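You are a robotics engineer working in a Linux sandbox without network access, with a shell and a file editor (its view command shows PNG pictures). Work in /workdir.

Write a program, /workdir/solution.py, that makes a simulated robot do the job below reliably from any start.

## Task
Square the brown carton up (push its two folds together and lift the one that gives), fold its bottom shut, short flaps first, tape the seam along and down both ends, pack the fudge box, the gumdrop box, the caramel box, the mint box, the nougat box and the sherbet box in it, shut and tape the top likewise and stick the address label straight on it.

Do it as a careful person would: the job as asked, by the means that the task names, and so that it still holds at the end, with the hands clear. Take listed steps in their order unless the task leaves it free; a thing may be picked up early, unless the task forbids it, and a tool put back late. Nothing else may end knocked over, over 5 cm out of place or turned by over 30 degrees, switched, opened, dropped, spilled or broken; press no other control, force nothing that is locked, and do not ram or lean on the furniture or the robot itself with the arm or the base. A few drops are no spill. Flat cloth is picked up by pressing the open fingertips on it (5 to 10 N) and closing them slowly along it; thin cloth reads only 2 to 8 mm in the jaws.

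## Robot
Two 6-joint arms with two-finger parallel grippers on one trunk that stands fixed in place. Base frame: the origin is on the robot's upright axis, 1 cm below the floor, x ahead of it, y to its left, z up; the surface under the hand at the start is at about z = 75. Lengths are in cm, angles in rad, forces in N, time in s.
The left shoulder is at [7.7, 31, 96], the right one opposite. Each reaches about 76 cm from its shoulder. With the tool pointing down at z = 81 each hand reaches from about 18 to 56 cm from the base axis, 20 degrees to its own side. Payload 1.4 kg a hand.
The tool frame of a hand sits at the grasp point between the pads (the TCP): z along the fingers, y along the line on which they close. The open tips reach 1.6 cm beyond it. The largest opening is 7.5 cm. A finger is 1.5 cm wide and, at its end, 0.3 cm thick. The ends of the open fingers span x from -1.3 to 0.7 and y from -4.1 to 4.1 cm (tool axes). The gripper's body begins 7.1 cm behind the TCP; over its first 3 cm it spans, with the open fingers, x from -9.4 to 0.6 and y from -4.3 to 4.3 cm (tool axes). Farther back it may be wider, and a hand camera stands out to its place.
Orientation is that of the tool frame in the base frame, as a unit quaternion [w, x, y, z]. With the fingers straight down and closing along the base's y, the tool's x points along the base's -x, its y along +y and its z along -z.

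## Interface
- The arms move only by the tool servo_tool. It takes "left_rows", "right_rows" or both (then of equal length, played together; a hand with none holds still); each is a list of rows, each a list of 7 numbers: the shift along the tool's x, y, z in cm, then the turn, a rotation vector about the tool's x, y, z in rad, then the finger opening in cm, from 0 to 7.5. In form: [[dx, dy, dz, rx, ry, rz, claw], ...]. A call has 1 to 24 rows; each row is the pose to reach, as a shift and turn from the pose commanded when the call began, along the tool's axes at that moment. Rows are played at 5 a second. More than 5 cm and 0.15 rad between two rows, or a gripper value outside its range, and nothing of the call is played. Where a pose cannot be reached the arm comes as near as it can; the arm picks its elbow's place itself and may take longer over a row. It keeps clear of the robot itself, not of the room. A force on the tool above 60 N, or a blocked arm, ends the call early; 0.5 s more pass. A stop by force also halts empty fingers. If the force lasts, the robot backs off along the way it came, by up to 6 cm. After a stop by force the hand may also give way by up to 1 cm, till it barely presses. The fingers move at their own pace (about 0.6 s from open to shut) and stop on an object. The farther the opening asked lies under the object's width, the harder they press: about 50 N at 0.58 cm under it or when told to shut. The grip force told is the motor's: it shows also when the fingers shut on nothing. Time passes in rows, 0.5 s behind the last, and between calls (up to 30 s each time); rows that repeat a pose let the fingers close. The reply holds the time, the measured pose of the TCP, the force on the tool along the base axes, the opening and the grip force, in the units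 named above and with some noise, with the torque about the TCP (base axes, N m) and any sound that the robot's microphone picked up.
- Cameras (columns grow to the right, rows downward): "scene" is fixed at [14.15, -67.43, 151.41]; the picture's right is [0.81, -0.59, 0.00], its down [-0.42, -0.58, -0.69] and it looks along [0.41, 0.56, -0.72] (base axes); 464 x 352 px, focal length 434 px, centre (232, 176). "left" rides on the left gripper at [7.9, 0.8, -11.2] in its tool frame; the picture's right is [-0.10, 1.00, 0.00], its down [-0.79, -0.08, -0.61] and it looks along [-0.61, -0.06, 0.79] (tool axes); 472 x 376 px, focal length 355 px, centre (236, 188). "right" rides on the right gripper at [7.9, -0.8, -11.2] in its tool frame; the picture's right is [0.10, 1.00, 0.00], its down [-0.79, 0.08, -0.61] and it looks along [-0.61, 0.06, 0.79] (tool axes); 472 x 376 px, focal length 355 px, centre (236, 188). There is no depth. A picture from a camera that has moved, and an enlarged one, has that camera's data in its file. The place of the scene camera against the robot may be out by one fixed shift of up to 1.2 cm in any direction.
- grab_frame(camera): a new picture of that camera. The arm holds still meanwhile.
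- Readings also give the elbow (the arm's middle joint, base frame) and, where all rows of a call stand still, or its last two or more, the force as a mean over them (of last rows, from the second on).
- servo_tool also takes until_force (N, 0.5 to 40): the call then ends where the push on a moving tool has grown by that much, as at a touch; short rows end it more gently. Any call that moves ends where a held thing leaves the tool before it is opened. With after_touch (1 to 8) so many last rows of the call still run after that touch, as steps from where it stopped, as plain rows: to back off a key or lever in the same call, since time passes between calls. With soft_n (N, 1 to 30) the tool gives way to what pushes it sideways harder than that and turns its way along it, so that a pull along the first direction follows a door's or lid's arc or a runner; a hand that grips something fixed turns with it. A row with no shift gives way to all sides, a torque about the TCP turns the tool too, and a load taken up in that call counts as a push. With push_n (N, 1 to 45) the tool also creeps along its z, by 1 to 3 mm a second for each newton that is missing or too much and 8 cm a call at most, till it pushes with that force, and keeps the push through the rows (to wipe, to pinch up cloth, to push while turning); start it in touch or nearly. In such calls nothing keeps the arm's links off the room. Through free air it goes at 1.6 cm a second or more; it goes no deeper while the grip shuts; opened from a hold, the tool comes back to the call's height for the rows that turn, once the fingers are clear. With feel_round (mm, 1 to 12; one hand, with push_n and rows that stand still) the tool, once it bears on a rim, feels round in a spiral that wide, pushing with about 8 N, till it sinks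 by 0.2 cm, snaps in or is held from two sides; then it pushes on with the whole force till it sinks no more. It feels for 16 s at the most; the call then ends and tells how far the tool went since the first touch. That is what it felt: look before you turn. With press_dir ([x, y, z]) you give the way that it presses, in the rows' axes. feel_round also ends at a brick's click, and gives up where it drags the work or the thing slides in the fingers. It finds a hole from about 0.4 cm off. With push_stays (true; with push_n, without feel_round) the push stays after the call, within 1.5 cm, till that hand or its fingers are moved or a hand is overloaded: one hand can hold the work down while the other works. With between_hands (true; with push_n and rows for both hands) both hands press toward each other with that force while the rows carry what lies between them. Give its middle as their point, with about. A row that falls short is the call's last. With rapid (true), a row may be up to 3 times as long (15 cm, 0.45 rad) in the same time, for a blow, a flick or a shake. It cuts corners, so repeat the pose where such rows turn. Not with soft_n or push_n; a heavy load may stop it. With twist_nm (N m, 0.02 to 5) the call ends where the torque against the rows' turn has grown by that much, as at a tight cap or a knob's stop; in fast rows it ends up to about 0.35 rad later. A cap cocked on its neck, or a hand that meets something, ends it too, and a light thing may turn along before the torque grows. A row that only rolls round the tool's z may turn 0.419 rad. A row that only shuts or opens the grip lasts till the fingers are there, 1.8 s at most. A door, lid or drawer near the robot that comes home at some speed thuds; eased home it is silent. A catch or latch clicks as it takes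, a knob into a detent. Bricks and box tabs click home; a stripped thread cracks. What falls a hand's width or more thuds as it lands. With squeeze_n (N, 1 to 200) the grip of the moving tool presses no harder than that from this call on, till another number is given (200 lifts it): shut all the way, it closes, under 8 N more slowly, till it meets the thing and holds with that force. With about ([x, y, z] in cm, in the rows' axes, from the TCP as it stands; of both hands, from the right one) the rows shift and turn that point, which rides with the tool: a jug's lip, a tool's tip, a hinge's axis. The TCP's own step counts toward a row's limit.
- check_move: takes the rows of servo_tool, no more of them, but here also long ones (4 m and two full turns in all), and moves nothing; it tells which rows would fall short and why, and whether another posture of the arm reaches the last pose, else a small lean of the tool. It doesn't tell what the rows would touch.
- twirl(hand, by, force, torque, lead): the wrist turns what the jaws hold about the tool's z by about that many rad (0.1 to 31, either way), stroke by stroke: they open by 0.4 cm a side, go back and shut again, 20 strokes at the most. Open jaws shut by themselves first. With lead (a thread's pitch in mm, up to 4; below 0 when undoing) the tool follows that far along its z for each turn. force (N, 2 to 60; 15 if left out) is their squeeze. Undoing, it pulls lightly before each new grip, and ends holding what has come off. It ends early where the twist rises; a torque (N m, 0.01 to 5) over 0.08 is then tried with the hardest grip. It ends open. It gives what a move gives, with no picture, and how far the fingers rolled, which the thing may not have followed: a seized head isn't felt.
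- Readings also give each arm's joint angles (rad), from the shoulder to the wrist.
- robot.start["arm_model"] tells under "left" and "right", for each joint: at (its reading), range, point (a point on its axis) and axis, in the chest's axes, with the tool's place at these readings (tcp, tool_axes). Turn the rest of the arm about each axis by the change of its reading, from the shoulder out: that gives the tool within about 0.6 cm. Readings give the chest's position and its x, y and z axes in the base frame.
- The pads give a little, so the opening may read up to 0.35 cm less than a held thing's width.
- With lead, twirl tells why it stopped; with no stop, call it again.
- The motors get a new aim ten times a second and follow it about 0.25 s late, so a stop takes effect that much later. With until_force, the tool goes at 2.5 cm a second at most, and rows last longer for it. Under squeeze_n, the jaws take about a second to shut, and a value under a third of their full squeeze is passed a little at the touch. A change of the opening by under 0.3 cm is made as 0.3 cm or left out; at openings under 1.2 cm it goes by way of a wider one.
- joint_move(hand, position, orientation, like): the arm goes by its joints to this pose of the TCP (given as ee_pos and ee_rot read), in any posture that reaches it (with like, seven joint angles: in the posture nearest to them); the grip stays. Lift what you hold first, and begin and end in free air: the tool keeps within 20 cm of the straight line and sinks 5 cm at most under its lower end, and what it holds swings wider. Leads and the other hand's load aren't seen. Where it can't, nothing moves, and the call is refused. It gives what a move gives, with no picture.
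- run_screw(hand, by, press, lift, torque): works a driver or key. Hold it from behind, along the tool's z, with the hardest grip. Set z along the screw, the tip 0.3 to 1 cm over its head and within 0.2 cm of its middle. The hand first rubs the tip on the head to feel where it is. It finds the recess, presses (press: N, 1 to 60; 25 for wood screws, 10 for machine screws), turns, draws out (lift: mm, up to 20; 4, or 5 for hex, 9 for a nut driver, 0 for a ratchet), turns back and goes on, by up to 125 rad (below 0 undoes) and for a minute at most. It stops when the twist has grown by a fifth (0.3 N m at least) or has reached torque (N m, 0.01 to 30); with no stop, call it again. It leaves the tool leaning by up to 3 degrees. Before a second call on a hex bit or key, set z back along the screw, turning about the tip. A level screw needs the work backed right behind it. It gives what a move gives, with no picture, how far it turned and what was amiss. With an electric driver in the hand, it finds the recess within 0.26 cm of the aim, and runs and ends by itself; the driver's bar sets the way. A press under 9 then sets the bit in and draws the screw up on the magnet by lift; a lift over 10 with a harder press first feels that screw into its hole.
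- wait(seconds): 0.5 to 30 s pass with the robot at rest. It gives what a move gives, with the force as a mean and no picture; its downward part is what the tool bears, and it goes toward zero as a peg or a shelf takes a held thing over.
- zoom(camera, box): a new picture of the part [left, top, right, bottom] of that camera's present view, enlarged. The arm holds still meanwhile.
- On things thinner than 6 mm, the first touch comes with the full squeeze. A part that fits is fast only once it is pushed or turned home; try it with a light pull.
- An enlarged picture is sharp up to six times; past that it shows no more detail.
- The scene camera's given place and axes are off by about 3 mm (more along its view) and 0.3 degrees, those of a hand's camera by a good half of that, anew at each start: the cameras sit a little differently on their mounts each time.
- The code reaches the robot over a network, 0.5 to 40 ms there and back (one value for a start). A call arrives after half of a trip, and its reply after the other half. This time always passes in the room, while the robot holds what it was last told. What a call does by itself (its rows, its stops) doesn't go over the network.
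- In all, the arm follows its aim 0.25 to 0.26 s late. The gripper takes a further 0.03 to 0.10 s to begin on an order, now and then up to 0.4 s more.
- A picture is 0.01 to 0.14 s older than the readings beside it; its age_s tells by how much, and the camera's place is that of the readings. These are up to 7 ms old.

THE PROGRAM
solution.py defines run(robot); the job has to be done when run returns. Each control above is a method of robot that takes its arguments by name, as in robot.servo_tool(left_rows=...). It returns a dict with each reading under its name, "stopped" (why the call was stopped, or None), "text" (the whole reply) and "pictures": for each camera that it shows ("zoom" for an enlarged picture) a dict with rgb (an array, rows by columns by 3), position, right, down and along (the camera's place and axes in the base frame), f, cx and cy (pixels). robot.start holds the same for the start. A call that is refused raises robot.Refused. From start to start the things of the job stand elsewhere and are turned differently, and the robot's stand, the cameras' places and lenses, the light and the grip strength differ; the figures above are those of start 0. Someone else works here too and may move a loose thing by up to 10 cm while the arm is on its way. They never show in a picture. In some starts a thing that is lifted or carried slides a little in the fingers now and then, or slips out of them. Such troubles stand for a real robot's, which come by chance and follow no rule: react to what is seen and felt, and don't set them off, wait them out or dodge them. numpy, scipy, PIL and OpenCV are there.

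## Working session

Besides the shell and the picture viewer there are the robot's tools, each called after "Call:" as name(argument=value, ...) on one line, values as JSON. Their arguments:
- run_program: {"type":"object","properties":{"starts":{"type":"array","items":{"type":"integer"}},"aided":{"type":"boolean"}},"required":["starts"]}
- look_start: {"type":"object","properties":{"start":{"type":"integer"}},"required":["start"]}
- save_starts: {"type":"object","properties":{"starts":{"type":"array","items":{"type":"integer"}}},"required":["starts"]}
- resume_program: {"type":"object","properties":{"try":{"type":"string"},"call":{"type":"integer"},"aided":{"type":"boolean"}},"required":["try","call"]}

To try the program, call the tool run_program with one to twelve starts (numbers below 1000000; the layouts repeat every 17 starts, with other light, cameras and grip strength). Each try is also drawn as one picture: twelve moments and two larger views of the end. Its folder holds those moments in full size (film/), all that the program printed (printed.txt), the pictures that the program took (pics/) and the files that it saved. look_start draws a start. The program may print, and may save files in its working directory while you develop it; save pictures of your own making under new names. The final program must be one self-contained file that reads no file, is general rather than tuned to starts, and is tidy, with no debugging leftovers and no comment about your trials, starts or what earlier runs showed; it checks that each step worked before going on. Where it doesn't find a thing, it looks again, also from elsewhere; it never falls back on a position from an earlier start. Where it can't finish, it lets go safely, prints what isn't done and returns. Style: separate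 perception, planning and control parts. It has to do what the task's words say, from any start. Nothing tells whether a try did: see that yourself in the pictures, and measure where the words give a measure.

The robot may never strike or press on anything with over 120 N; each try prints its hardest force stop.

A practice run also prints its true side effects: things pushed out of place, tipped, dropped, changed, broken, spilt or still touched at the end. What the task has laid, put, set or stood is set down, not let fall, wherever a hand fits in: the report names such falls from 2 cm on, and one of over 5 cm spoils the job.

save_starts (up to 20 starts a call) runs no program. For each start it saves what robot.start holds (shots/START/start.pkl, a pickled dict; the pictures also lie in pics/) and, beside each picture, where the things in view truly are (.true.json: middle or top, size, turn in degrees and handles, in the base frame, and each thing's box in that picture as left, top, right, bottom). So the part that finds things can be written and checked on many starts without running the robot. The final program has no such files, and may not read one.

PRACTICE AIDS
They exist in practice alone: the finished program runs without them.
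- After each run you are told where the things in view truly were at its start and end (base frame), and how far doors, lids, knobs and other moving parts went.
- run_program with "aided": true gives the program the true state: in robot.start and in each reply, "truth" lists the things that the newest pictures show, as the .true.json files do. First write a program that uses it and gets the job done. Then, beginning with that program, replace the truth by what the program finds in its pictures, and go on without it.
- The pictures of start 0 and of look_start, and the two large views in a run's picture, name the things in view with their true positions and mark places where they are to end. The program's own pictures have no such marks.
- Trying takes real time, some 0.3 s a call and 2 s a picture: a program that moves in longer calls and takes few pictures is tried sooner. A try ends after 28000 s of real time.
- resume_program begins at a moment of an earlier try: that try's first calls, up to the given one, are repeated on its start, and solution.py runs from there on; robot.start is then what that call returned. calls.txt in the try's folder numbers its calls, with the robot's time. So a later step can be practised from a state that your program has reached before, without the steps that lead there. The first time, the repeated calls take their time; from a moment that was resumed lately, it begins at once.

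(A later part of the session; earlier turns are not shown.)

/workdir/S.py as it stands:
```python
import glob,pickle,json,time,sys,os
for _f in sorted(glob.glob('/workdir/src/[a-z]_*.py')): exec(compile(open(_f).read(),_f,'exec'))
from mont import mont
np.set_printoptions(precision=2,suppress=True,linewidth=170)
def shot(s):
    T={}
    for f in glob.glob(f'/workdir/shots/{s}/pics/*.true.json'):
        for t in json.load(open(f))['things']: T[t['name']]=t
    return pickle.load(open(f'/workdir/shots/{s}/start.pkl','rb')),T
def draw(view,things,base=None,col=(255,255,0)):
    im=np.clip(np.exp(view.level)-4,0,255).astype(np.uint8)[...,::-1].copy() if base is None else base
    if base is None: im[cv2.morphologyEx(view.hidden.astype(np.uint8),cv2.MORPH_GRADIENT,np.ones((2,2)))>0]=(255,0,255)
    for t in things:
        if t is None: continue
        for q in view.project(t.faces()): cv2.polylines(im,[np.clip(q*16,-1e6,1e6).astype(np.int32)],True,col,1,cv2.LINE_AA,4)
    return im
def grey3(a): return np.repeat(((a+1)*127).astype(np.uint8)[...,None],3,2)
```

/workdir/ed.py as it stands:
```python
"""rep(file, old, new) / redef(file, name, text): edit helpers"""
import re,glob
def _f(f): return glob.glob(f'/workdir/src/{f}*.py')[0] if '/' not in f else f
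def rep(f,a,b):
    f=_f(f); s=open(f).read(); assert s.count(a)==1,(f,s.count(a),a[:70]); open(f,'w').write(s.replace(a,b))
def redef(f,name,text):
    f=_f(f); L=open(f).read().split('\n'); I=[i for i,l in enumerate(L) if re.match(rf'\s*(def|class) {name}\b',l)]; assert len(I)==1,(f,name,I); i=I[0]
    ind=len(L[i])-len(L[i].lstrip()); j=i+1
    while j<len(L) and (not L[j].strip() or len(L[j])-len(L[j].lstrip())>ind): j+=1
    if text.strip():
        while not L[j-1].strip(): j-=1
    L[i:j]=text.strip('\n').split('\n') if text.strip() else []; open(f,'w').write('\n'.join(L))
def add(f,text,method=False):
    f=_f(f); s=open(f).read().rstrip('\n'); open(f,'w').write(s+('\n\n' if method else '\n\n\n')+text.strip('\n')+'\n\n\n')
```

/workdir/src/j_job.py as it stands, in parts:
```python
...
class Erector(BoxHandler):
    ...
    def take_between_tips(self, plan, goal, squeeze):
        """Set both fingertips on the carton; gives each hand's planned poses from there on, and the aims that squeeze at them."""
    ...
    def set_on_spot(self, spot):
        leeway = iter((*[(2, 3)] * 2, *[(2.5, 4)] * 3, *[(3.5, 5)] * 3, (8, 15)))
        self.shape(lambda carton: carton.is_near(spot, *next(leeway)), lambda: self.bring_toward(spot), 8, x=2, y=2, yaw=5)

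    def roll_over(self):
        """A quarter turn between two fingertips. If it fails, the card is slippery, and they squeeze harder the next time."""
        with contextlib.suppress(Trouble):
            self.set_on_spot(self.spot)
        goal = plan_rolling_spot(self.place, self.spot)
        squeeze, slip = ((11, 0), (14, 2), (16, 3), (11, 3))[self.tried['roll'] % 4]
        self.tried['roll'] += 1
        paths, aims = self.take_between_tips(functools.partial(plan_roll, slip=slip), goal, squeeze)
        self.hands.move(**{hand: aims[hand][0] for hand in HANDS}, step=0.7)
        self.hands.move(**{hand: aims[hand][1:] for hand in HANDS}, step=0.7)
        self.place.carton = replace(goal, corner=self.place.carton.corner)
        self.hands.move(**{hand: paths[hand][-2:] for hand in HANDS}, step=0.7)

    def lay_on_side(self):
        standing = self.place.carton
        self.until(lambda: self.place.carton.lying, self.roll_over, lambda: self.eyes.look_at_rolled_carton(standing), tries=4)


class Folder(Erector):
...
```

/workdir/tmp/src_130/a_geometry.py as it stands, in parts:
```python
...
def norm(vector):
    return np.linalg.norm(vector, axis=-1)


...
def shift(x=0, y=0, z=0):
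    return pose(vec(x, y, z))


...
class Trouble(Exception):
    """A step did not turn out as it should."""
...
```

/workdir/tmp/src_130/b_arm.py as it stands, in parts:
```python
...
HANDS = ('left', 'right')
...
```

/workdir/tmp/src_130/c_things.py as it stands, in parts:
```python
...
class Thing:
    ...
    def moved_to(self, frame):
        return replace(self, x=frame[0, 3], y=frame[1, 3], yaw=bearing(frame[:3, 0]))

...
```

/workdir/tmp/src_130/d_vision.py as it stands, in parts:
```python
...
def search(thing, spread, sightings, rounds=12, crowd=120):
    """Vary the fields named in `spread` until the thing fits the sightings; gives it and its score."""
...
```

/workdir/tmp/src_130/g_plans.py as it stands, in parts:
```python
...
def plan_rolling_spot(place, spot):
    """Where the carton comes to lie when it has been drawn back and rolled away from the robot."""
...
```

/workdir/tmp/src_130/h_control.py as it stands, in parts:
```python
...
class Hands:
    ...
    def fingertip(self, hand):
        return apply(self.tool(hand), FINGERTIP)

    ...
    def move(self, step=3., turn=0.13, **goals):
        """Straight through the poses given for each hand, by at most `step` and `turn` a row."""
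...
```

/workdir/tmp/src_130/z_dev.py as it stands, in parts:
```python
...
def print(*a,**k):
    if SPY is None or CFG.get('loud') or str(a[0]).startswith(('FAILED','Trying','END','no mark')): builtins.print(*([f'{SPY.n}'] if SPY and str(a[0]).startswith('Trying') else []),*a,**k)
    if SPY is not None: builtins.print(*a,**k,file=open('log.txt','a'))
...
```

View /workdir/tmp/m.png

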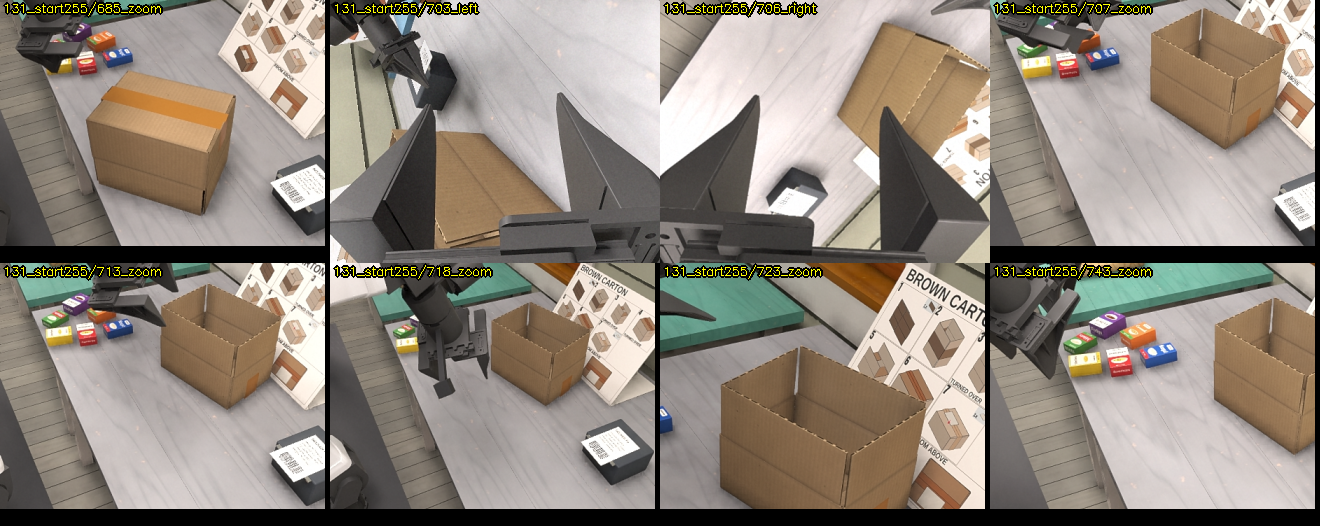

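```bash
cd /workdir && export PYTHONPATH=$PYTHONPATH:.:tmp OMP_NUM_THREADS=1 OPENBLAS_NUM_THREADS=1 && cat tmp/tf.py; python tmp/tf.py 131 0 6; cp tmp/m.png tmp/m1.png; python tmp/tf.py 131 6 6
```

```text
"""contact sheet of the tape looks and last zoom of final runs: tf.py RUN [first n]"""
import sys,glob,os,cv2,numpy as np
rows=[]; D=sorted(glob.glob(f'runs/{sys.argv[1]}_start*'))
if len(sys.argv)>2: D=D[int(sys.argv[2]):][:int(sys.argv[3])]
W,H=250,190
for d in D:
    P=sorted(glob.glob(d+'/pics/*.png'),key=lambda p:int(os.path.basename(p).split('_')[0])); K=''.join(os.path.basename(p).split('_')[1][0] for p in P)
    I=[i for i in range(12,len(K)) if K[i-2:i+3]=='rzzlr']
    F=[P[i+j] for i in ([I[0],I[-1]] if I else []) for j in (1,2)]+([P[I[-1]]] if I else [])+[P[K.rindex('z')]]
    ims=[cv2.resize(cv2.imread(p)[:,:] if 'zoom' in p else cv2.imread(p)[:300,39:433],(W,H),interpolation=cv2.INTER_AREA) for p in F]
    ims+=[ims[0]*0]*(6-len(ims)); r=np.hstack(ims); cv2.putText(r,d.split('start')[1]+f' n{len(I)}',(3,14),0,.5,(0,255,255),2); rows.append(r)
cv2.imwrite('tmp/m.png',np.vstack(rows))
```

View /workdir/tmp/m1.png

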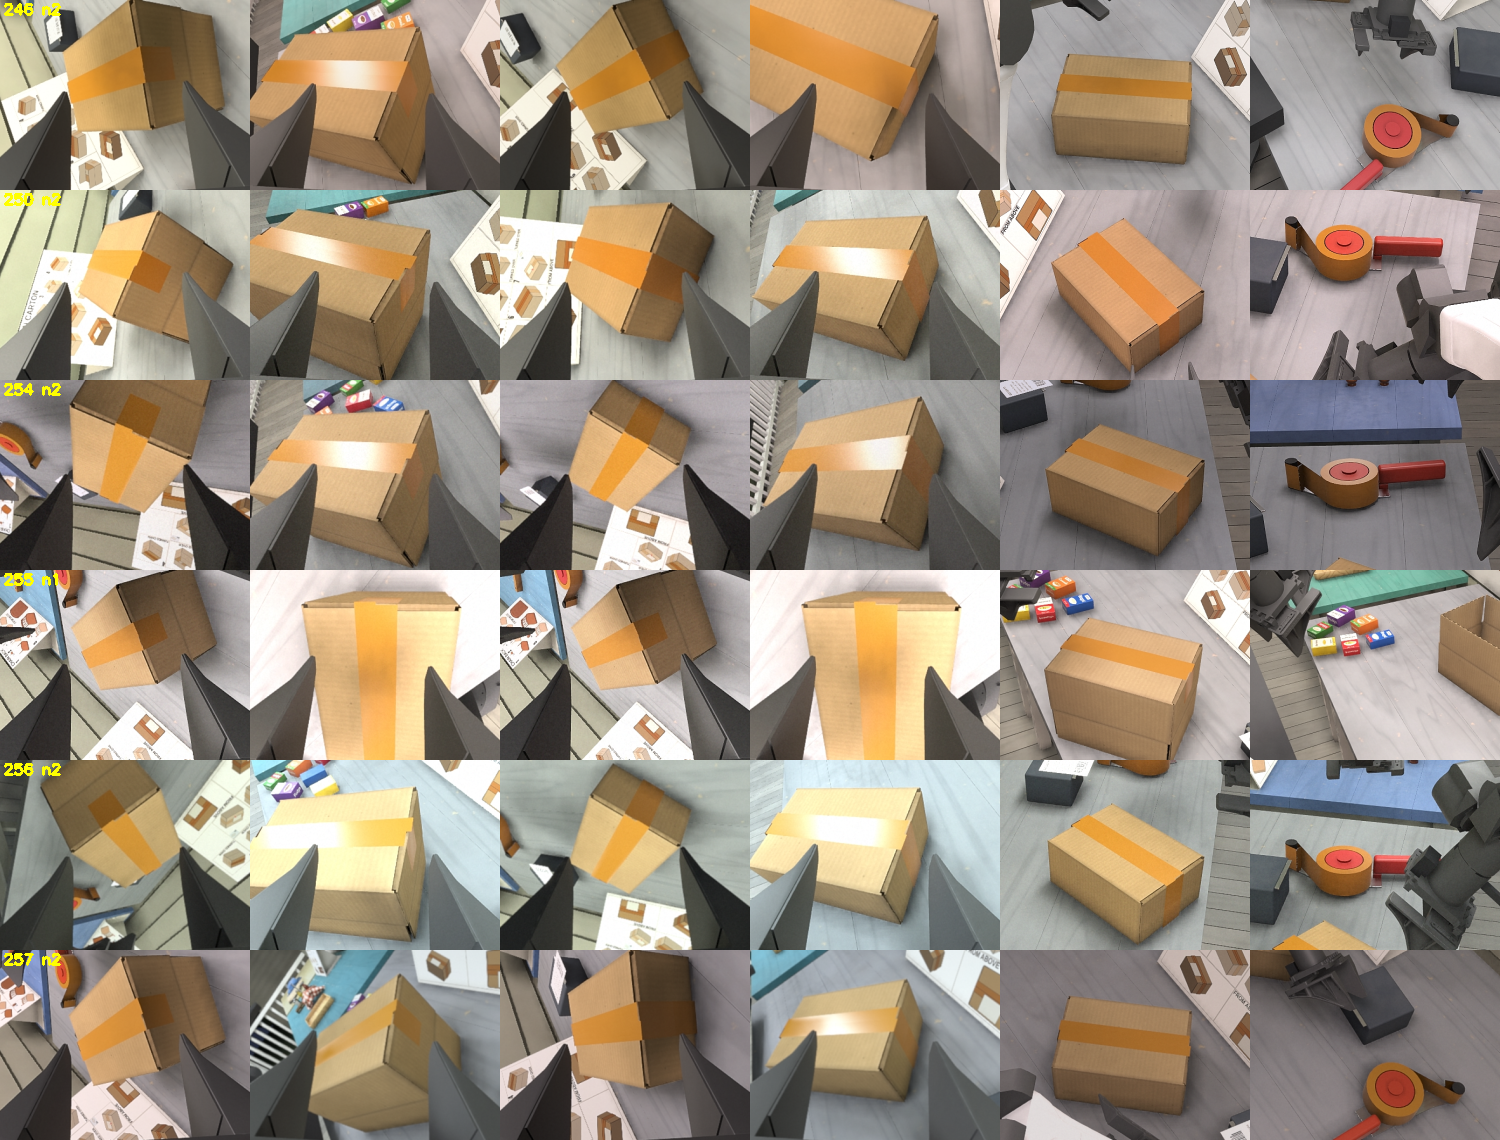

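View /workdir/tmp/m.png

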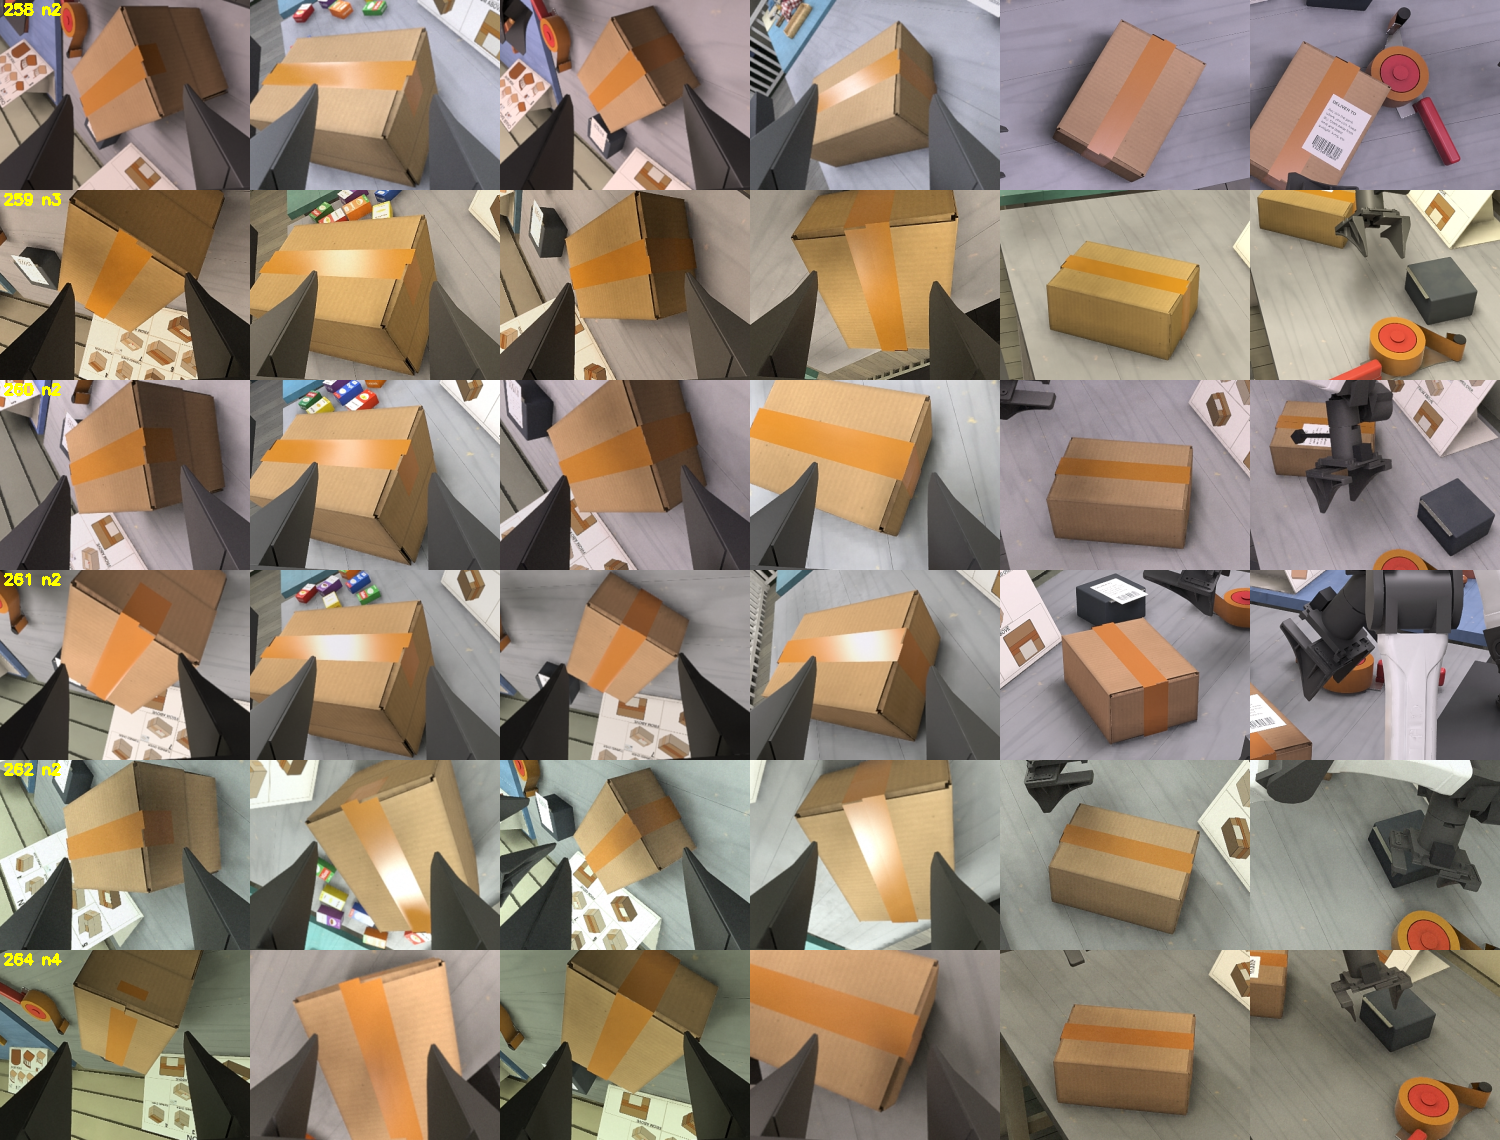

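```bash
cd /workdir && export PYTHONPATH=$PYTHONPATH:.:tmp OMP_NUM_THREADS=1 OPENBLAS_NUM_THREADS=1 && cat > tmp/tf2.py <<'E'
import sys,glob,os,cv2,numpy as np
rows=[]; W,H=300,228
for d in sys.argv[1:]:
    d='runs/'+d
    P=sorted(glob.glob(d+'/pics/*.png'),key=lambda p:int(os.path.basename(p).split('_')[0])); K=''.join(os.path.basename(p).split('_')[1][0] for p in P)
    I=[i for i in range(12,len(K)) if K[i-2:i+3]=='rzzlr']
    F=[P[I[-2]+j] for j in (0,1,2)]+sorted(glob.glob(d+'/film/*.png'))[-2:]
    r=np.hstack([cv2.resize(cv2.imread(p),(W,H),interpolation=cv2.INTER_AREA) for p in F]); cv2.putText(r,d,(3,14),0,.5,(0,255,255),2); rows.append(r)
cv2.imwrite('tmp/m.png',np.vstack(rows))
E
python tmp/tf2.py 131_start259 131_start264 131_start256; ./show take_between_tips plan_rolling_spot rolled stands_bottom_up fit_carton carton_spread; for r in 130_start248 130_start251 129_start238; do grep "roll_over\|take_between" runs/$r/log.txt | sed -n 1,200p | grep -B1 "roll_over"; done
```

```text
# j_job.py
    def take_between_tips(self, plan, goal, squeeze):
        """Set both fingertips on the carton; gives each hand's planned poses from there on, and the aims that squeeze at them."""
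        hands, carton = self.hands, self.place.carton
        paths = {hand: plan(hands.arm[hand], hand, carton, goal, self.room(carton), squeeze) for hand in HANDS}
        ways = unit(apply(paths['right'], FINGERTIP) - apply(paths['left'], FINGERTIP))
        aims = {hand: [hands.pressing(hand, tool, -squeeze * SIDE[hand] * way) for tool, way in zip(paths[hand], ways)][1:-1]
                for hand in HANDS}
        hands.grip(left=0, right=0)
        self.give_way('left', paths['right'][:1])
        for hand in ('right', 'left'):
            hands.travel(hand, paths[hand][0], self.room())
        hands.move(**{hand: paths[hand][1] for hand in HANDS}, step=0.7)
        return {hand: paths[hand][1:] for hand in HANDS}, aims
# g_plans.py
def plan_rolling_spot(place, spot):
    """Where the carton comes to lie when it has been drawn back and rolled away from the robot."""
    x, y, yaw = grid(np.arange(38, 56), np.arange(-10, 11, 2), np.arange(-85, -29, 5))
    goals = replace(spot, x=x, y=y, yaw=yaw, lying=True, other_end_shut=True)
    ground = goals.patch((-12.5, 12.5), (-26, 9.5))
    space = np.min([distance_to([place.label, place.board], ground).min(1), PEDESTAL.distance(ground + 9 * UP).min(1),
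                    place.inside_edges(goals.patch((-11, 11), (-9.5, -9))).min(1)], 0)
    merit = np.minimum(space, 2.5) - 0.03 * np.abs(yaw - spot.yaw + 18) - 0.1 * np.hypot(x - spot.x - 2, y - spot.y - 7)
    return goals.moved_to(goals.frame[merit.argmax()])
# c_things.py
    def rolled(self):
        """The carton with a taped bottom: on its side if it stood bottom up, and the other way round."""
        return replace(self, lying=not self.lying, other_end_shut=not self.lying, **dict.fromkeys(FLAPS, 90. * self.lying))
# e_find.py
def stands_bottom_up(carton, views):
    """Whether the tape is on top."""
    return (tape_depths(replace(carton, lying=False, other_end_shut=False), views)[3:-3] > 0.15).sum() > 4
# e_find.py
def fit_carton(expected, spread, sightings):
    """The carton that fits the sightings best, or None if they contradict even that one's outline."""
    carton, _ = search(expected, spread, sightings, rounds=6 + 2 * len(spread))
    carton = refine(carton, {name: min(sigma, 0.5 if name in ('x', 'y') else 2) for name, sigma in spread.items()}, sightings)
    match, visible = np.transpose([agreement(carton, sighting) for sighting in sightings])
    against, telling = np.sum([misfit(carton, sighting) for sighting in sightings], 0)
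    brown_share = 0.62 if carton.contents else 0.75
    if visible.sum() < 0.3 or match @ visible < brown_share * visible.sum() or against > 0.09 * telling:
        return None
    return replace(carton, N=min(carton.N, 90), F=min(carton.F, 90))
# e_find.py
def carton_spread(expected, given, wider):
    """By how much each measure may be off. Once a fit has failed, every flap is in doubt."""
    spread = dict(x=1.5, y=1.5, yaw=4, corner=0.05 if expected.other_end_shut else 3.5)
    if not expected.lying:
        spread.update({name: 2 * wider for name in FLAPS if wider > 1 or (name in 'NF' and getattr(expected, name) < 15)})
    return {name: sigma * wider for name, sigma in {**spread, **given}.items()}
   720 . take_between_tips:11 | l tip -13.0 -4.0 14.0 lag -0.0 -0.0 0.0 F -4 1 1 g0.0/40 | r tip 13.0 -4.1 13.6 lag 0.0 0.1 0.4 F 4 1 -1 g0.0/38
   721 . roll_over:8 | l tip -12.8 -3.7 14.4 lag 2.7 0.1 5.7 F -11 0 -1 g0.0/40 | r tip 12.0 -4.3 13.7 lag -4.0 0.1 1.2 F 11 -1 -1 g0.0/39
   725 . roll_over:9 | l tip -12.1 15.0 13.2 lag 1.4 -0.4 0.2 F -9 -0 2 g0.0/40 | r tip 11.8 7.7 12.8 lag -5.9 0.3 0.0 F 7 -6 0 g0.0/38
   726 . roll_over:11 | l tip -15.4 4.3 12.1 lag 0.0 0.3 0.2 F 1 -0 -1 g0.0/40 | r tip 15.2 4.6 12.1 lag 0.2 -0.0 0.2 F -3 -4 0 g0.0/38
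   554 . take_between_tips:11 | l tip -13.0 -4.0 13.8 lag 0.1 0.0 0.2 F -2 -1 1 g0.0/41 | r tip 13.0 -4.0 13.8 lag -0.0 0.0 0.2 F -0 -1 0 g0.0/41
   555 . roll_over:8 | l tip -12.4 -4.0 14.9 lag 4.4 0.2 5.7 F -12 -1 0 g0.0/41 | r tip 12.2 -4.2 13.9 lag -4.7 -0.6 1.2 F 10 1 0 g0.0/41
   558 . roll_over:9 | l tip -9.8 17.6 12.9 lag 1.6 -0.5 0.9 F -10 1 1 g0.0/41 | r tip 14.0 10.4 12.4 lag -6.4 0.4 0.6 F 8 -6 2 g0.0/41
   559 . roll_over:11 | l tip -15.4 4.4 11.9 lag 0.0 0.2 0.3 F 1 3 -2 g0.0/41 | r tip 15.3 4.6 12.0 lag 0.1 0.0 0.2 F -2 -3 0 g0.0/42
   507 . take_between_tips:11 | l tip -13.2 -4.0 13.7 lag 0.3 -0.0 0.3 F -2 -1 -0 g0.0/38 | r tip 13.0 -4.0 13.8 lag -0.0 0.0 0.2 F 4 0 -1 g0.0/38
   508 . roll_over:8 | l tip -12.8 -3.9 14.4 lag 3.9 0.1 5.8 F -10 1 -1 g0.0/38 | r tip 12.2 -4.1 13.9 lag -4.4 -0.2 1.0 F 12 -0 0 g0.0/39
   511 . roll_over:9 | l tip -12.2 14.6 13.0 lag 1.7 -0.1 0.3 F -11 -1 2 g0.0/38 | r tip 12.2 9.0 12.6 lag -6.0 0.2 0.1 F 5 -6 1 g0.0/38
   512 . roll_over:11 | l tip -15.4 4.4 12.2 lag 0.1 0.2 0.0 F 2 2 -1 g0.0/39 | r tip 15.3 4.5 12.0 lag -0.0 0.1 0.2 F -4 -5 1 g0.0/38
```

View /workdir/tmp/m.png

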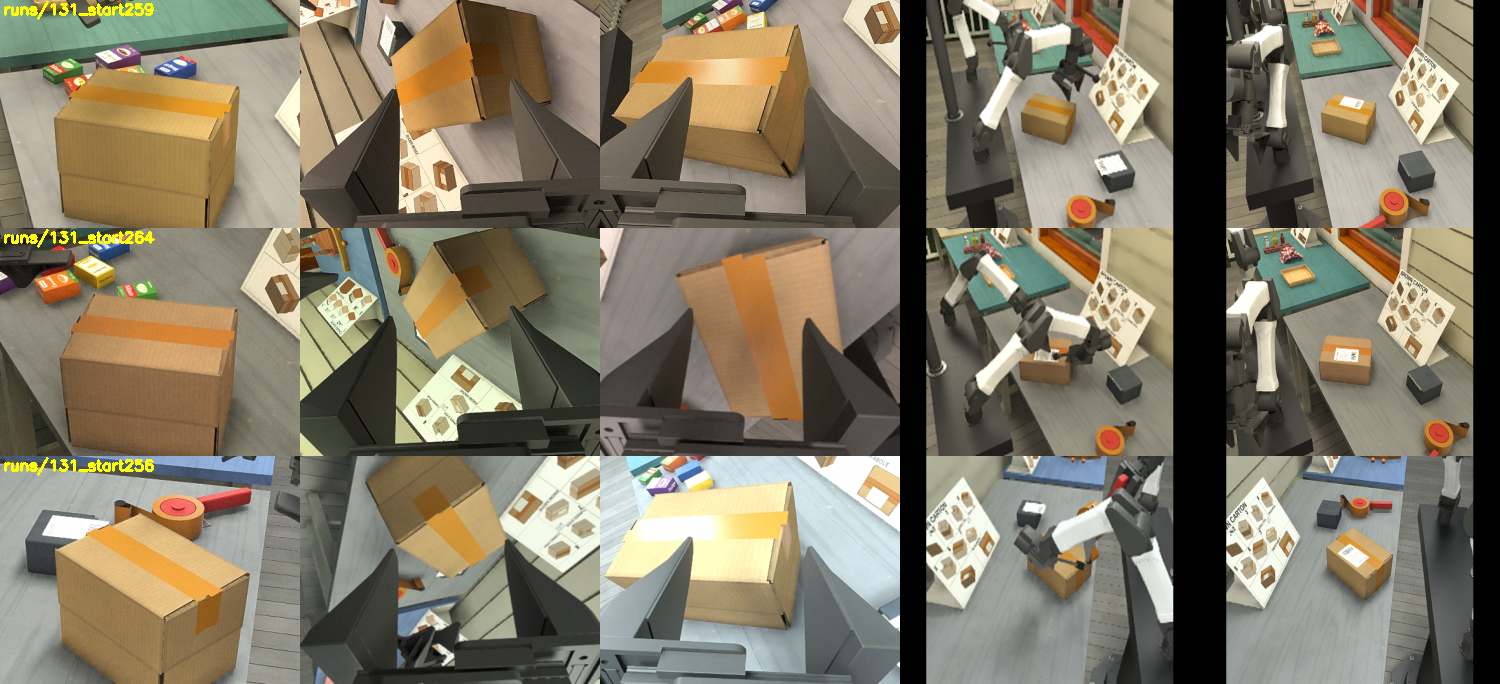

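```bash
cd /workdir && grep -h "roll_over:[0-9]*/" runs/12[78]*/log.txt | head -40 | cut -c1-170; python3 - <<'E'
import glob,re
import numpy as np
for f in sorted(glob.glob('runs/1[12]*_start*/log.txt')+glob.glob('runs/130_start*/log.txt')):
    for l in open(f):
        m=re.search(r'roll_over:(\d+) \| l tip (\S+) (\S+) (\S+) .*\| r tip (\S+) (\S+) (\S+) ',l)
        if m:
            v=np.array(m.groups()[1:],float)
            if v[4]>-2 and v[3]-v[0]<28 and (v[3]-v[0]<23.4 or v[3]-v[0]>25): print(f,m.group(1),v,round(v[3]-v[0],1))
E
./show move play fingertip
```

```text
   850 . roll_over:6/0 | l tip -12.5 -4.1 14.9 lag 3.7 0.1 5.3 F -11 -0 -1 g0.0/37 | r tip 12.3 -4.0 14.0 lag -3.7 -0.1 0.9 F 11 1 -0 g0.0/36
   852 . roll_over:7/0 | l tip -12.4 -1.3 16.5 lag 3.4 0.6 5.5 F -10 -1 -2 g0.0/37 | r tip 12.2 -1.4 16.2 lag -3.7 0.0 0.8 F 6 -2 1 g0.0/36
   854 . roll_over:7/1 | l tip -17.4 -5.1 16.3 lag 3.3 -0.3 5.2 F -9 3 -0 g0.0/37 | r tip 6.1 -13.2 16.2 lag -3.5 -0.1 0.8 F 11 -2 -0 g0.0/36
   856 . roll_over:7/2 | l tip -15.8 -0.0 18.9 lag 2.5 0.5 3.4 F -11 0 -2 g0.0/37 | r tip 7.6 -7.9 19.5 lag -3.6 -0.2 0.6 F 7 -4 1 g0.0/36
   858 . roll_over:7/3 | l tip -14.3 5.0 18.9 lag 1.8 0.3 1.9 F -9 1 -0 g0.0/37 | r tip 9.1 -3.1 19.3 lag -3.9 0.1 0.8 F 5 -4 0 g0.0/37
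   860 . roll_over:7/4 | l tip -12.7 9.8 17.9 lag 1.3 -0.1 1.4 F -10 -1 0 g0.0/37 | r tip 10.7 2.0 18.5 lag -4.4 0.1 0.6 F 6 -5 -1 g0.0/36
   862 . roll_over:7/5 | l tip -11.3 13.9 16.0 lag 1.4 -0.3 1.0 F -10 -2 0 g0.0/36 | r tip 12.0 6.0 16.0 lag -4.9 0.5 0.6 F 6 -5 1 g0.0/36
   864 . roll_over:7/6 | l tip -10.0 17.4 12.6 lag 1.4 -0.4 1.0 F -11 -2 1 g0.0/37 | r tip 13.3 9.8 12.4 lag -5.6 0.4 0.6 F 5 -7 1 g0.0/37
   866 . roll_over:9/0 | l tip -13.0 4.3 12.0 lag 0.1 0.3 0.2 F 1 -1 1 g0.0/36 | r tip 12.9 4.6 12.3 lag -0.0 -0.0 -0.1 F 2 1 -1 g0.0/36
   868 . roll_over:9/1 | l tip -15.5 4.2 11.7 lag 0.1 0.4 0.5 F 1 2 -1 g0.0/37 | r tip 15.2 4.7 12.1 lag 0.1 -0.0 0.1 F -3 -4 1 g0.0/37
   906 . roll_over:6/0 | l tip -12.5 -4.1 14.6 lag 3.6 0.0 5.4 F -12 0 -1 g0.0/38 | r tip 12.2 -4.1 13.7 lag -4.3 -0.1 1.3 F 14 1 0 g0.0/37
   908 . roll_over:7/0 | l tip -12.4 -1.5 16.8 lag 3.4 0.7 5.3 F -8 -2 -0 g0.0/38 | r tip 12.3 -1.4 16.2 lag -4.5 0.0 0.9 F 7 -1 -1 g0.0/37
   910 . roll_over:7/1 | l tip -18.1 -4.2 16.3 lag 3.3 -0.4 5.2 F -6 3 0 g0.0/38 | r tip 5.0 -13.5 16.1 lag -4.2 0.1 0.9 F 10 -2 -0 g0.0/38
   912 . roll_over:7/2 | l tip -16.3 0.7 18.8 lag 2.6 0.4 3.5 F -13 1 -1 g0.0/39 | r tip 6.7 -8.3 19.4 lag -4.1 0.1 0.6 F 7 -5 -1 g0.0/38
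   914 . roll_over:7/3 | l tip -14.5 5.7 18.8 lag 1.9 0.3 2.0 F -10 0 -1 g0.0/38 | r tip 8.5 -3.4 19.4 lag -4.5 0.2 0.6 F 7 -4 1 g0.0/37
   916 . roll_over:7/4 | l tip -12.7 10.5 17.8 lag 1.4 -0.2 1.5 F -10 1 -1 g0.0/39 | r tip 10.3 1.4 18.5 lag -4.9 0.4 0.5 F 6 -7 0 g0.0/37
   918 . roll_over:7/5 | l tip -10.9 14.5 16.0 lag 1.3 -0.4 1.0 F -10 -1 0 g0.0/38 | r tip 12.0 5.6 15.9 lag -5.5 0.7 0.6 F 5 -7 1 g0.0/37
   920 . roll_over:7/6 | l tip -9.5 18.0 12.6 lag 1.4 -0.6 1.0 F -11 1 1 g0.0/39 | r tip 13.3 9.1 12.4 lag -6.0 0.9 0.5 F 6 -7 0 g0.0/38
   922 . roll_over:9/0 | l tip -13.0 4.4 12.1 lag 0.1 0.3 0.1 F 0 -3 0 g0.0/38 | r tip 13.0 4.6 12.3 lag -0.0 0.1 -0.1 F -1 -2 0 g0.0/37
   924 . roll_over:9/1 | l tip -15.4 4.3 11.8 lag 0.0 0.3 0.4 F 1 3 -0 g0.0/39 | r tip 15.3 4.6 12.0 lag 0.1 0.0 0.2 F -2 -4 0 g0.0/37
   962 . roll_over:6/0 | l tip -12.5 -4.0 14.8 lag 3.6 -0.0 5.2 F -13 1 0 g0.0/35 | r tip 12.2 -4.1 13.7 lag -4.4 -0.1 1.3 F 14 1 -1 g0.0/35
   964 . roll_over:7/0 | l tip -12.4 -1.4 16.8 lag 3.4 0.6 5.3 F -7 -1 -1 g0.0/35 | r tip 12.2 -1.3 16.3 lag -4.5 -0.1 0.8 F 6 -2 -1 g0.0/35
   966 . roll_over:7/1 | l tip -18.0 -4.3 16.3 lag 3.3 -0.4 5.2 F -5 1 0 g0.0/35 | r tip 5.1 -13.3 16.1 lag -4.2 -0.1 0.9 F 10 -2 -1 g0.0/35
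   968 . roll_over:7/2 | l tip -16.3 0.7 18.9 lag 2.7 0.4 3.4 F -10 2 -2 g0.0/35 | r tip 6.7 -8.3 19.4 lag -4.1 0.1 0.6 F 7 -4 0 g0.0/34
   970 . roll_over:7/3 | l tip -14.5 5.6 18.8 lag 2.0 0.3 2.1 F -10 3 -0 g0.0/35 | r tip 8.5 -3.4 19.4 lag -4.4 0.2 0.6 F 6 -5 0 g0.0/35
   972 . roll_over:7/4 | l tip -12.6 10.5 17.9 lag 1.4 -0.2 1.4 F -11 0 -1 g0.0/35 | r tip 10.3 1.4 18.5 lag -4.9 0.5 0.5 F 5 -7 -0 g0.0/34
   974 . roll_over:7/5 | l tip -11.0 14.4 16.1 lag 1.4 -0.3 0.9 F -10 4 0 g0.0/35 | r tip 12.0 5.6 15.9 lag -5.5 0.7 0.6 F 6 -6 -0 g0.0/35
   976 . roll_over:7/6 | l tip -9.6 17.9 12.7 lag 1.5 -0.5 0.9 F -10 -1 -0 g0.0/35 | r tip 13.4 9.3 12.4 lag -6.0 0.7 0.5 F 6 -6 1 g0.0/34
   978 . roll_over:9/0 | l tip -13.0 4.4 12.1 lag 0.1 0.2 0.1 F 0 -1 1 g0.0/35 | r tip 13.0 4.7 12.3 lag -0.1 -0.1 -0.1 F -2 -2 -0 g0.0/35
   980 . roll_over:9/1 | l tip -15.4 4.3 12.0 lag 0.1 0.3 0.3 F 1 2 -1 g0.0/35 | r tip 15.3 4.6 12.1 lag 0.1 0.0 0.1 F -1 -1 0 g0.0/35
   1018 . roll_over:6/0 | l tip -12.6 -4.0 14.6 lag 3.7 -0.1 5.3 F -11 1 -1 g0.0/36 | r tip 12.1 -4.1 13.9 lag -4.3 0.0 1.1 F 11 1 -0 g0.0/39
   1020 . roll_over:7/0 | l tip -12.5 -1.4 16.5 lag 3.5 0.6 5.6 F -7 -2 -1 g0.0/36 | r tip 12.2 -1.5 16.3 lag -4.4 0.1 0.8 F 7 -2 -0 g0.0/39
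   1022 . roll_over:7/1 | l tip -18.1 -4.0 16.3 lag 3.3 -0.5 5.2 F -7 2 -0 g0.0/37 | r tip 4.9 -13.5 16.1 lag -4.1 0.1 0.8 F 10 -3 -0 g0.0/38
   1024 . roll_over:7/2 | l tip -16.3 1.0 18.8 lag 2.6 0.3 3.5 F -10 1 -1 g0.0/36 | r tip 6.6 -8.4 19.5 lag -4.1 0.1 0.5 F 6 -6 -0 g0.0/39
   1026 . roll_over:7/3 | l tip -14.4 5.8 18.8 lag 1.9 0.3 2.0 F -11 1 -1 g0.0/36 | r tip 8.5 -3.5 19.3 lag -4.5 0.3 0.7 F 6 -5 -0 g0.0/39
   1028 . roll_over:7/4 | l tip -12.6 10.5 17.8 lag 1.4 -0.1 1.4 F -10 3 1 g0.0/37 | r tip 10.2 1.4 18.5 lag -4.9 0.5 0.6 F 7 -6 1 g0.0/39
   1030 . roll_over:7/5 | l tip -10.9 14.6 16.0 lag 1.4 -0.3 0.9 F -8 -0 1 g0.0/36 | r tip 11.9 5.5 16.0 lag -5.5 0.7 0.6 F 6 -6 1 g0.0/38
   1032 . roll_over:7/6 | l tip -9.5 18.2 12.5 lag 1.5 -0.7 1.1 F -11 -3 1 g0.0/36 | r tip 13.2 9.0 12.3 lag -5.9 0.9 0.6 F 5 -8 1 g0.0/38
   1034 . roll_over:9/0 | l tip -13.1 4.5 12.1 lag 0.2 0.1 0.1 F 0 -1 0 g0.0/36 | r tip 13.1 4.6 12.3 lag -0.2 -0.0 -0.1 F -1 -0 0 g0.0/39
   1036 . roll_over:9/1 | l tip -15.4 4.4 11.9 lag 0.1 0.2 0.3 F -0 1 0 g0.0/36 | r tip 15.3 4.5 12.2 lag 0.1 0.1 0.0 F -2 -3 0 g0.0/39
runs/112_start133/log.txt 7 [-11.   16.1  12.9   7.8  11.   18.6] 18.8
runs/112_start136/log.txt 7 [-12.7  15.7  12.9   5.8   9.2  12.5] 18.5
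runs/112_start138/log.txt 7 [-6.3 19.2 13.2 16.8  9.7 12.4] 23.1
runs/113_start130/log.txt 7 [-14.1   9.5  13.2  11.4  13.8  12.7] 25.5
runs/113_start140/log.txt 7 [-5.5 17.2 12.9 16.7  6.3 12.6] 22.2
runs/113_start142/log.txt 7 [-7.8 19.  12.9 14.8  8.7 12.7] 22.6
runs/113_start146/log.txt 7 [-12.2  15.5  13.1  11.    6.9  13.2] 23.2
runs/115_start142/log.txt 7 [-8.1 19.1 13.  14.7  8.9 12.7] 22.8
runs/115_start151/log.txt 7 [-5.7 19.4 13.3 17.3  9.5 12.7] 23.0
runs/115_start155/log.txt 7 [-8.1 19.3 12.9 15.2 11.  12.8] 23.3
runs/115_start156/log.txt 7 [-10.   21.6  12.8  13.2  13.1  12.6] 23.2
runs/115_start157/log.txt 7 [-9.3 18.1 13.  13.5  8.8 12.5] 22.8
runs/116_start161/log.txt 7 [-7.8 18.2 13.  14.7  8.5 12.8] 22.5
runs/117_start177/log.txt 7 [-9.1 17.9 12.4 14.   9.1 12.7] 23.1
runs/117_start178/log.txt 7 [-9.3 17.2 12.6 13.9  8.3 12.7] 23.2
runs/117_start179/log.txt 7 [-8.3 16.  12.9 14.3  5.8 12.5] 22.6
runs/118_start142/log.txt 7 [-6.1 18.  13.  16.4  7.4 12.7] 22.5
runs/118_start174/log.txt 7 [-9.  17.8 13.1 13.8  9.  12.5] 22.8
runs/118_start179/log.txt 7 [-10.8  18.4  12.8  12.3   9.   12.6] 23.1
runs/118_start186/log.txt 7 [-8.  16.2 18.5  9.2  9.8 18. ] 17.2
runs/119_start142/log.txt 7 [-8.9 18.3 13.  14.2  9.  12.7] 23.1
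runs/119_start173/log.txt 7 [-8.4 17.  12.8 14.7  7.3 12.7] 23.1
runs/119_start189/log.txt 7 [-8.3 19.5 12.4 15.  11.4 12.5] 23.3
runs/119_start190/log.txt 7 [-8.9 18.1 12.8 14.3  9.1 12.6] 23.2
runs/119_start191/log.txt 7 [-9.  17.4 12.7 14.1  9.3 12.6] 23.1
runs/119_start192/log.txt 7 [-9.9 18.2 12.9 13.4 10.3 12.9] 23.3
runs/119_start195/log.txt 7 [-7.7 19.7 13.1 15.   9.9 12.6] 22.7
runs/122_start142/log.txt 7 [-8.6 18.5 13.  14.2  8.5 12.6] 22.8
runs/122_start171/log.txt 7 [-8.3 14.8 13.4  8.4 10.6 17.6] 16.7
runs/122_start173/log.txt 7 [-6.8 18.5 12.7 16.1  8.2 12.5] 22.9
runs/122_start194/log.txt 7 [-7.6 18.1 12.4 15.   8.2 12.5] 22.6
runs/122_start196/log.txt 7 [-9.9 16.9 12.9 12.9  7.5 12.8] 22.8
runs/122_start199/log.txt 7 [-7.2 18.5 12.3 15.8  8.4 12.5] 23.0
runs/122_start200/log.txt 7 [-8.9 17.7 13.  14.2  9.6 12.7] 23.1
runs/123_start194/log.txt 7 [-5.6 18.5 12.5 16.9  8.1 12.4] 22.5
runs/123_start208/log.txt 7 [-9.5 17.5 13.  13.7  9.  12.6] 23.2
runs/123_start212/log.txt 7 [-7.6 18.4 12.8 15.   8.7 12.7] 22.6
runs/125_start217/log.txt 7 [-8.8 17.7 12.8 14.3  8.8 12.4] 23.1
runs/126_start206/log.txt 7 [-8.1 19.1 12.9 15.1 10.6 12.6] 23.2
runs/126_start217/log.txt 7 [-8.9 17.8 12.6 14.3  9.  12.5] 23.2
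runs/126_start226/log.txt 7 [-9.5 18.  13.1 13.7  9.5 12.1] 23.2
runs/126_start229/log.txt 7 [-10.   17.5  12.6  13.3   9.7  12.5] 23.3
runs/126_start229/log.txt 7 [-9.6 18.  12.5 13.3  9.2 12.5] 22.9
runs/126_start229/log.txt 7 [-9.5 18.  12.5 13.3  8.9 12.4] 22.8
runs/126_start229/log.txt 7 [-9.6 18.1 12.6 13.2  9.2 12.4] 22.8
runs/129_start229/log.txt 9 [-8.7 18.1 12.8 14.2  9.3 12.4] 22.9
runs/129_start229/log.txt 9 [-7.4 17.3 14.1  6.1 10.6 18.5] 13.5
runs/129_start232/log.txt 9 [-12.   14.1  12.7  13.2  12.4  12.6] 25.2
runs/129_start234/log.txt 9 [-7.7 18.4 12.5 15.1  8.4 13.4] 22.8
runs/129_start240/log.txt 9 [-7.8 19.  13.1 15.1 10.2 12.8] 22.9
runs/129_start242/log.txt 9 [-8.9 18.4 12.8 13.9  9.5 12.5] 22.8
runs/130_start245/log.txt 9 [-8.6 17.1 13.3 14.5  8.  12.6] 23.1
runs/130_start246/log.txt 9 [-8.4 17.6 12.9 14.5  8.4 12.7] 22.9
runs/130_start247/log.txt 9 [-11.5  16.   12.9  11.6   7.7  12.5] 23.1
runs/130_start249/log.txt 9 [-14.5   9.8  12.9  10.6  14.8  13.9] 25.1
runs/130_start253/log.txt 9 [-8.7 18.2 12.9 14.4  8.9 12.7] 23.1
# h_control.py
    def move(self, step=3., turn=0.13, **goals):
        """Straight through the poses given for each hand, by at most `step` and `turn` a row."""
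        corners = {hand: [self.order[hand]] for hand in goals}
        for hand, tools in goals.items():
            joints, margins = self.arm[hand].solve(np.reshape(tools, (-1, 4, 4)))
            if margins.min() < -0.15:
                raise Trouble(f'a pose is out of the {hand} arm\'s reach')
            corners[hand] += list(self.ideal[hand].tool(np.clip(joints, *JOINT_RANGE)))
        self.play(in_steps(corners, step, turn))
# h_control.py
    def play(self, paths, **options):
        aims = {}
        for hand, path in paths.items():
            aims[hand], self.sense[hand] = self.ideal[hand].leading(np.array([self.order[hand], *path]), self.sense[hand])
            aims[hand][0] = self.sent[hand]
        aims = in_steps(aims, 4.95, 0.148)
        count = len(next(iter(aims.values())))
        for batch in np.array_split(np.arange(count), -(-count // 24)):
            self.send({hand: [poses[index] for index in batch] for hand, poses in aims.items()}, **options)
        self.order.update({hand: path[-1] for hand, path in paths.items()})
# h_control.py
    def fingertip(self, hand):
        return apply(self.tool(hand), FINGERTIP)
```

```bash
cd /workdir && export PYTHONPATH=$PYTHONPATH:.:tmp OMP_NUM_THREADS=1 OPENBLAS_NUM_THREADS=1 && cp -r src tmp/src_131 && python - <<'E'
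from ed import *
redef('j_','roll_over','''    def roll_over(self):
        """A quarter turn between two fingertips. If it fails, the card is slippery, and they squeeze harder the next time."""
        with contextlib.suppress(Trouble):
            self.set_on_spot(self.spot)
        hands, carton, goal = self.hands, self.place.carton, plan_rolling_spot(self.place, self.spot)
        squeeze, slip = ((11, 0), (14, 2), (16, 3), (11, 3))[self.tried['roll'] % 4]
        self.tried['roll'] += 1
        paths, aims = self.take_between_tips(functools.partial(plan_roll, slip=slip), goal, squeeze)
        for stage in range(4):
            hands.move(**{hand: aims[hand][stage] for hand in HANDS}, step=0.7)
            if norm(hands.fingertip('left') - hands.fingertip('right')) < carton.length - 2:
                hands.move(**{hand: paths[hand][stage] for hand in HANDS}, step=0.7)
                self.place.carton = carton.moved_to(goal.frame @ shift(y=-(carton.top + carton.width) / 2))
                raise Trouble('the carton has slipped from the fingertips')
        hands.move(**{hand: aims[hand][4:] for hand in HANDS}, step=0.7)
        self.place.carton = replace(goal, corner=carton.corner)
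        hands.move(**{hand: paths[hand][-2:] for hand in HANDS}, step=0.7)
''')
E
./build; ./show roll_over | head -5; echo '{"until":8,"trace":["roll_over"]}' > dev.json; python dry.py 3 | tail -2
```

```text
# j_job.py
    def roll_over(self):
        """A quarter turn between two fingertips. If it fails, the card is slippery, and they squeeze harder the next time."""
        with contextlib.suppress(Trouble):
            self.set_on_spot(self.spot)
3 (43,-6,-39) 10s real; ~the carton has slipped from the fingertips; FAILED lay the carton on its side Trouble('the carton has slipped from the fingertips') roll_over:594 < until:36 < until:43 < lay_on_side:601 < one:39
```

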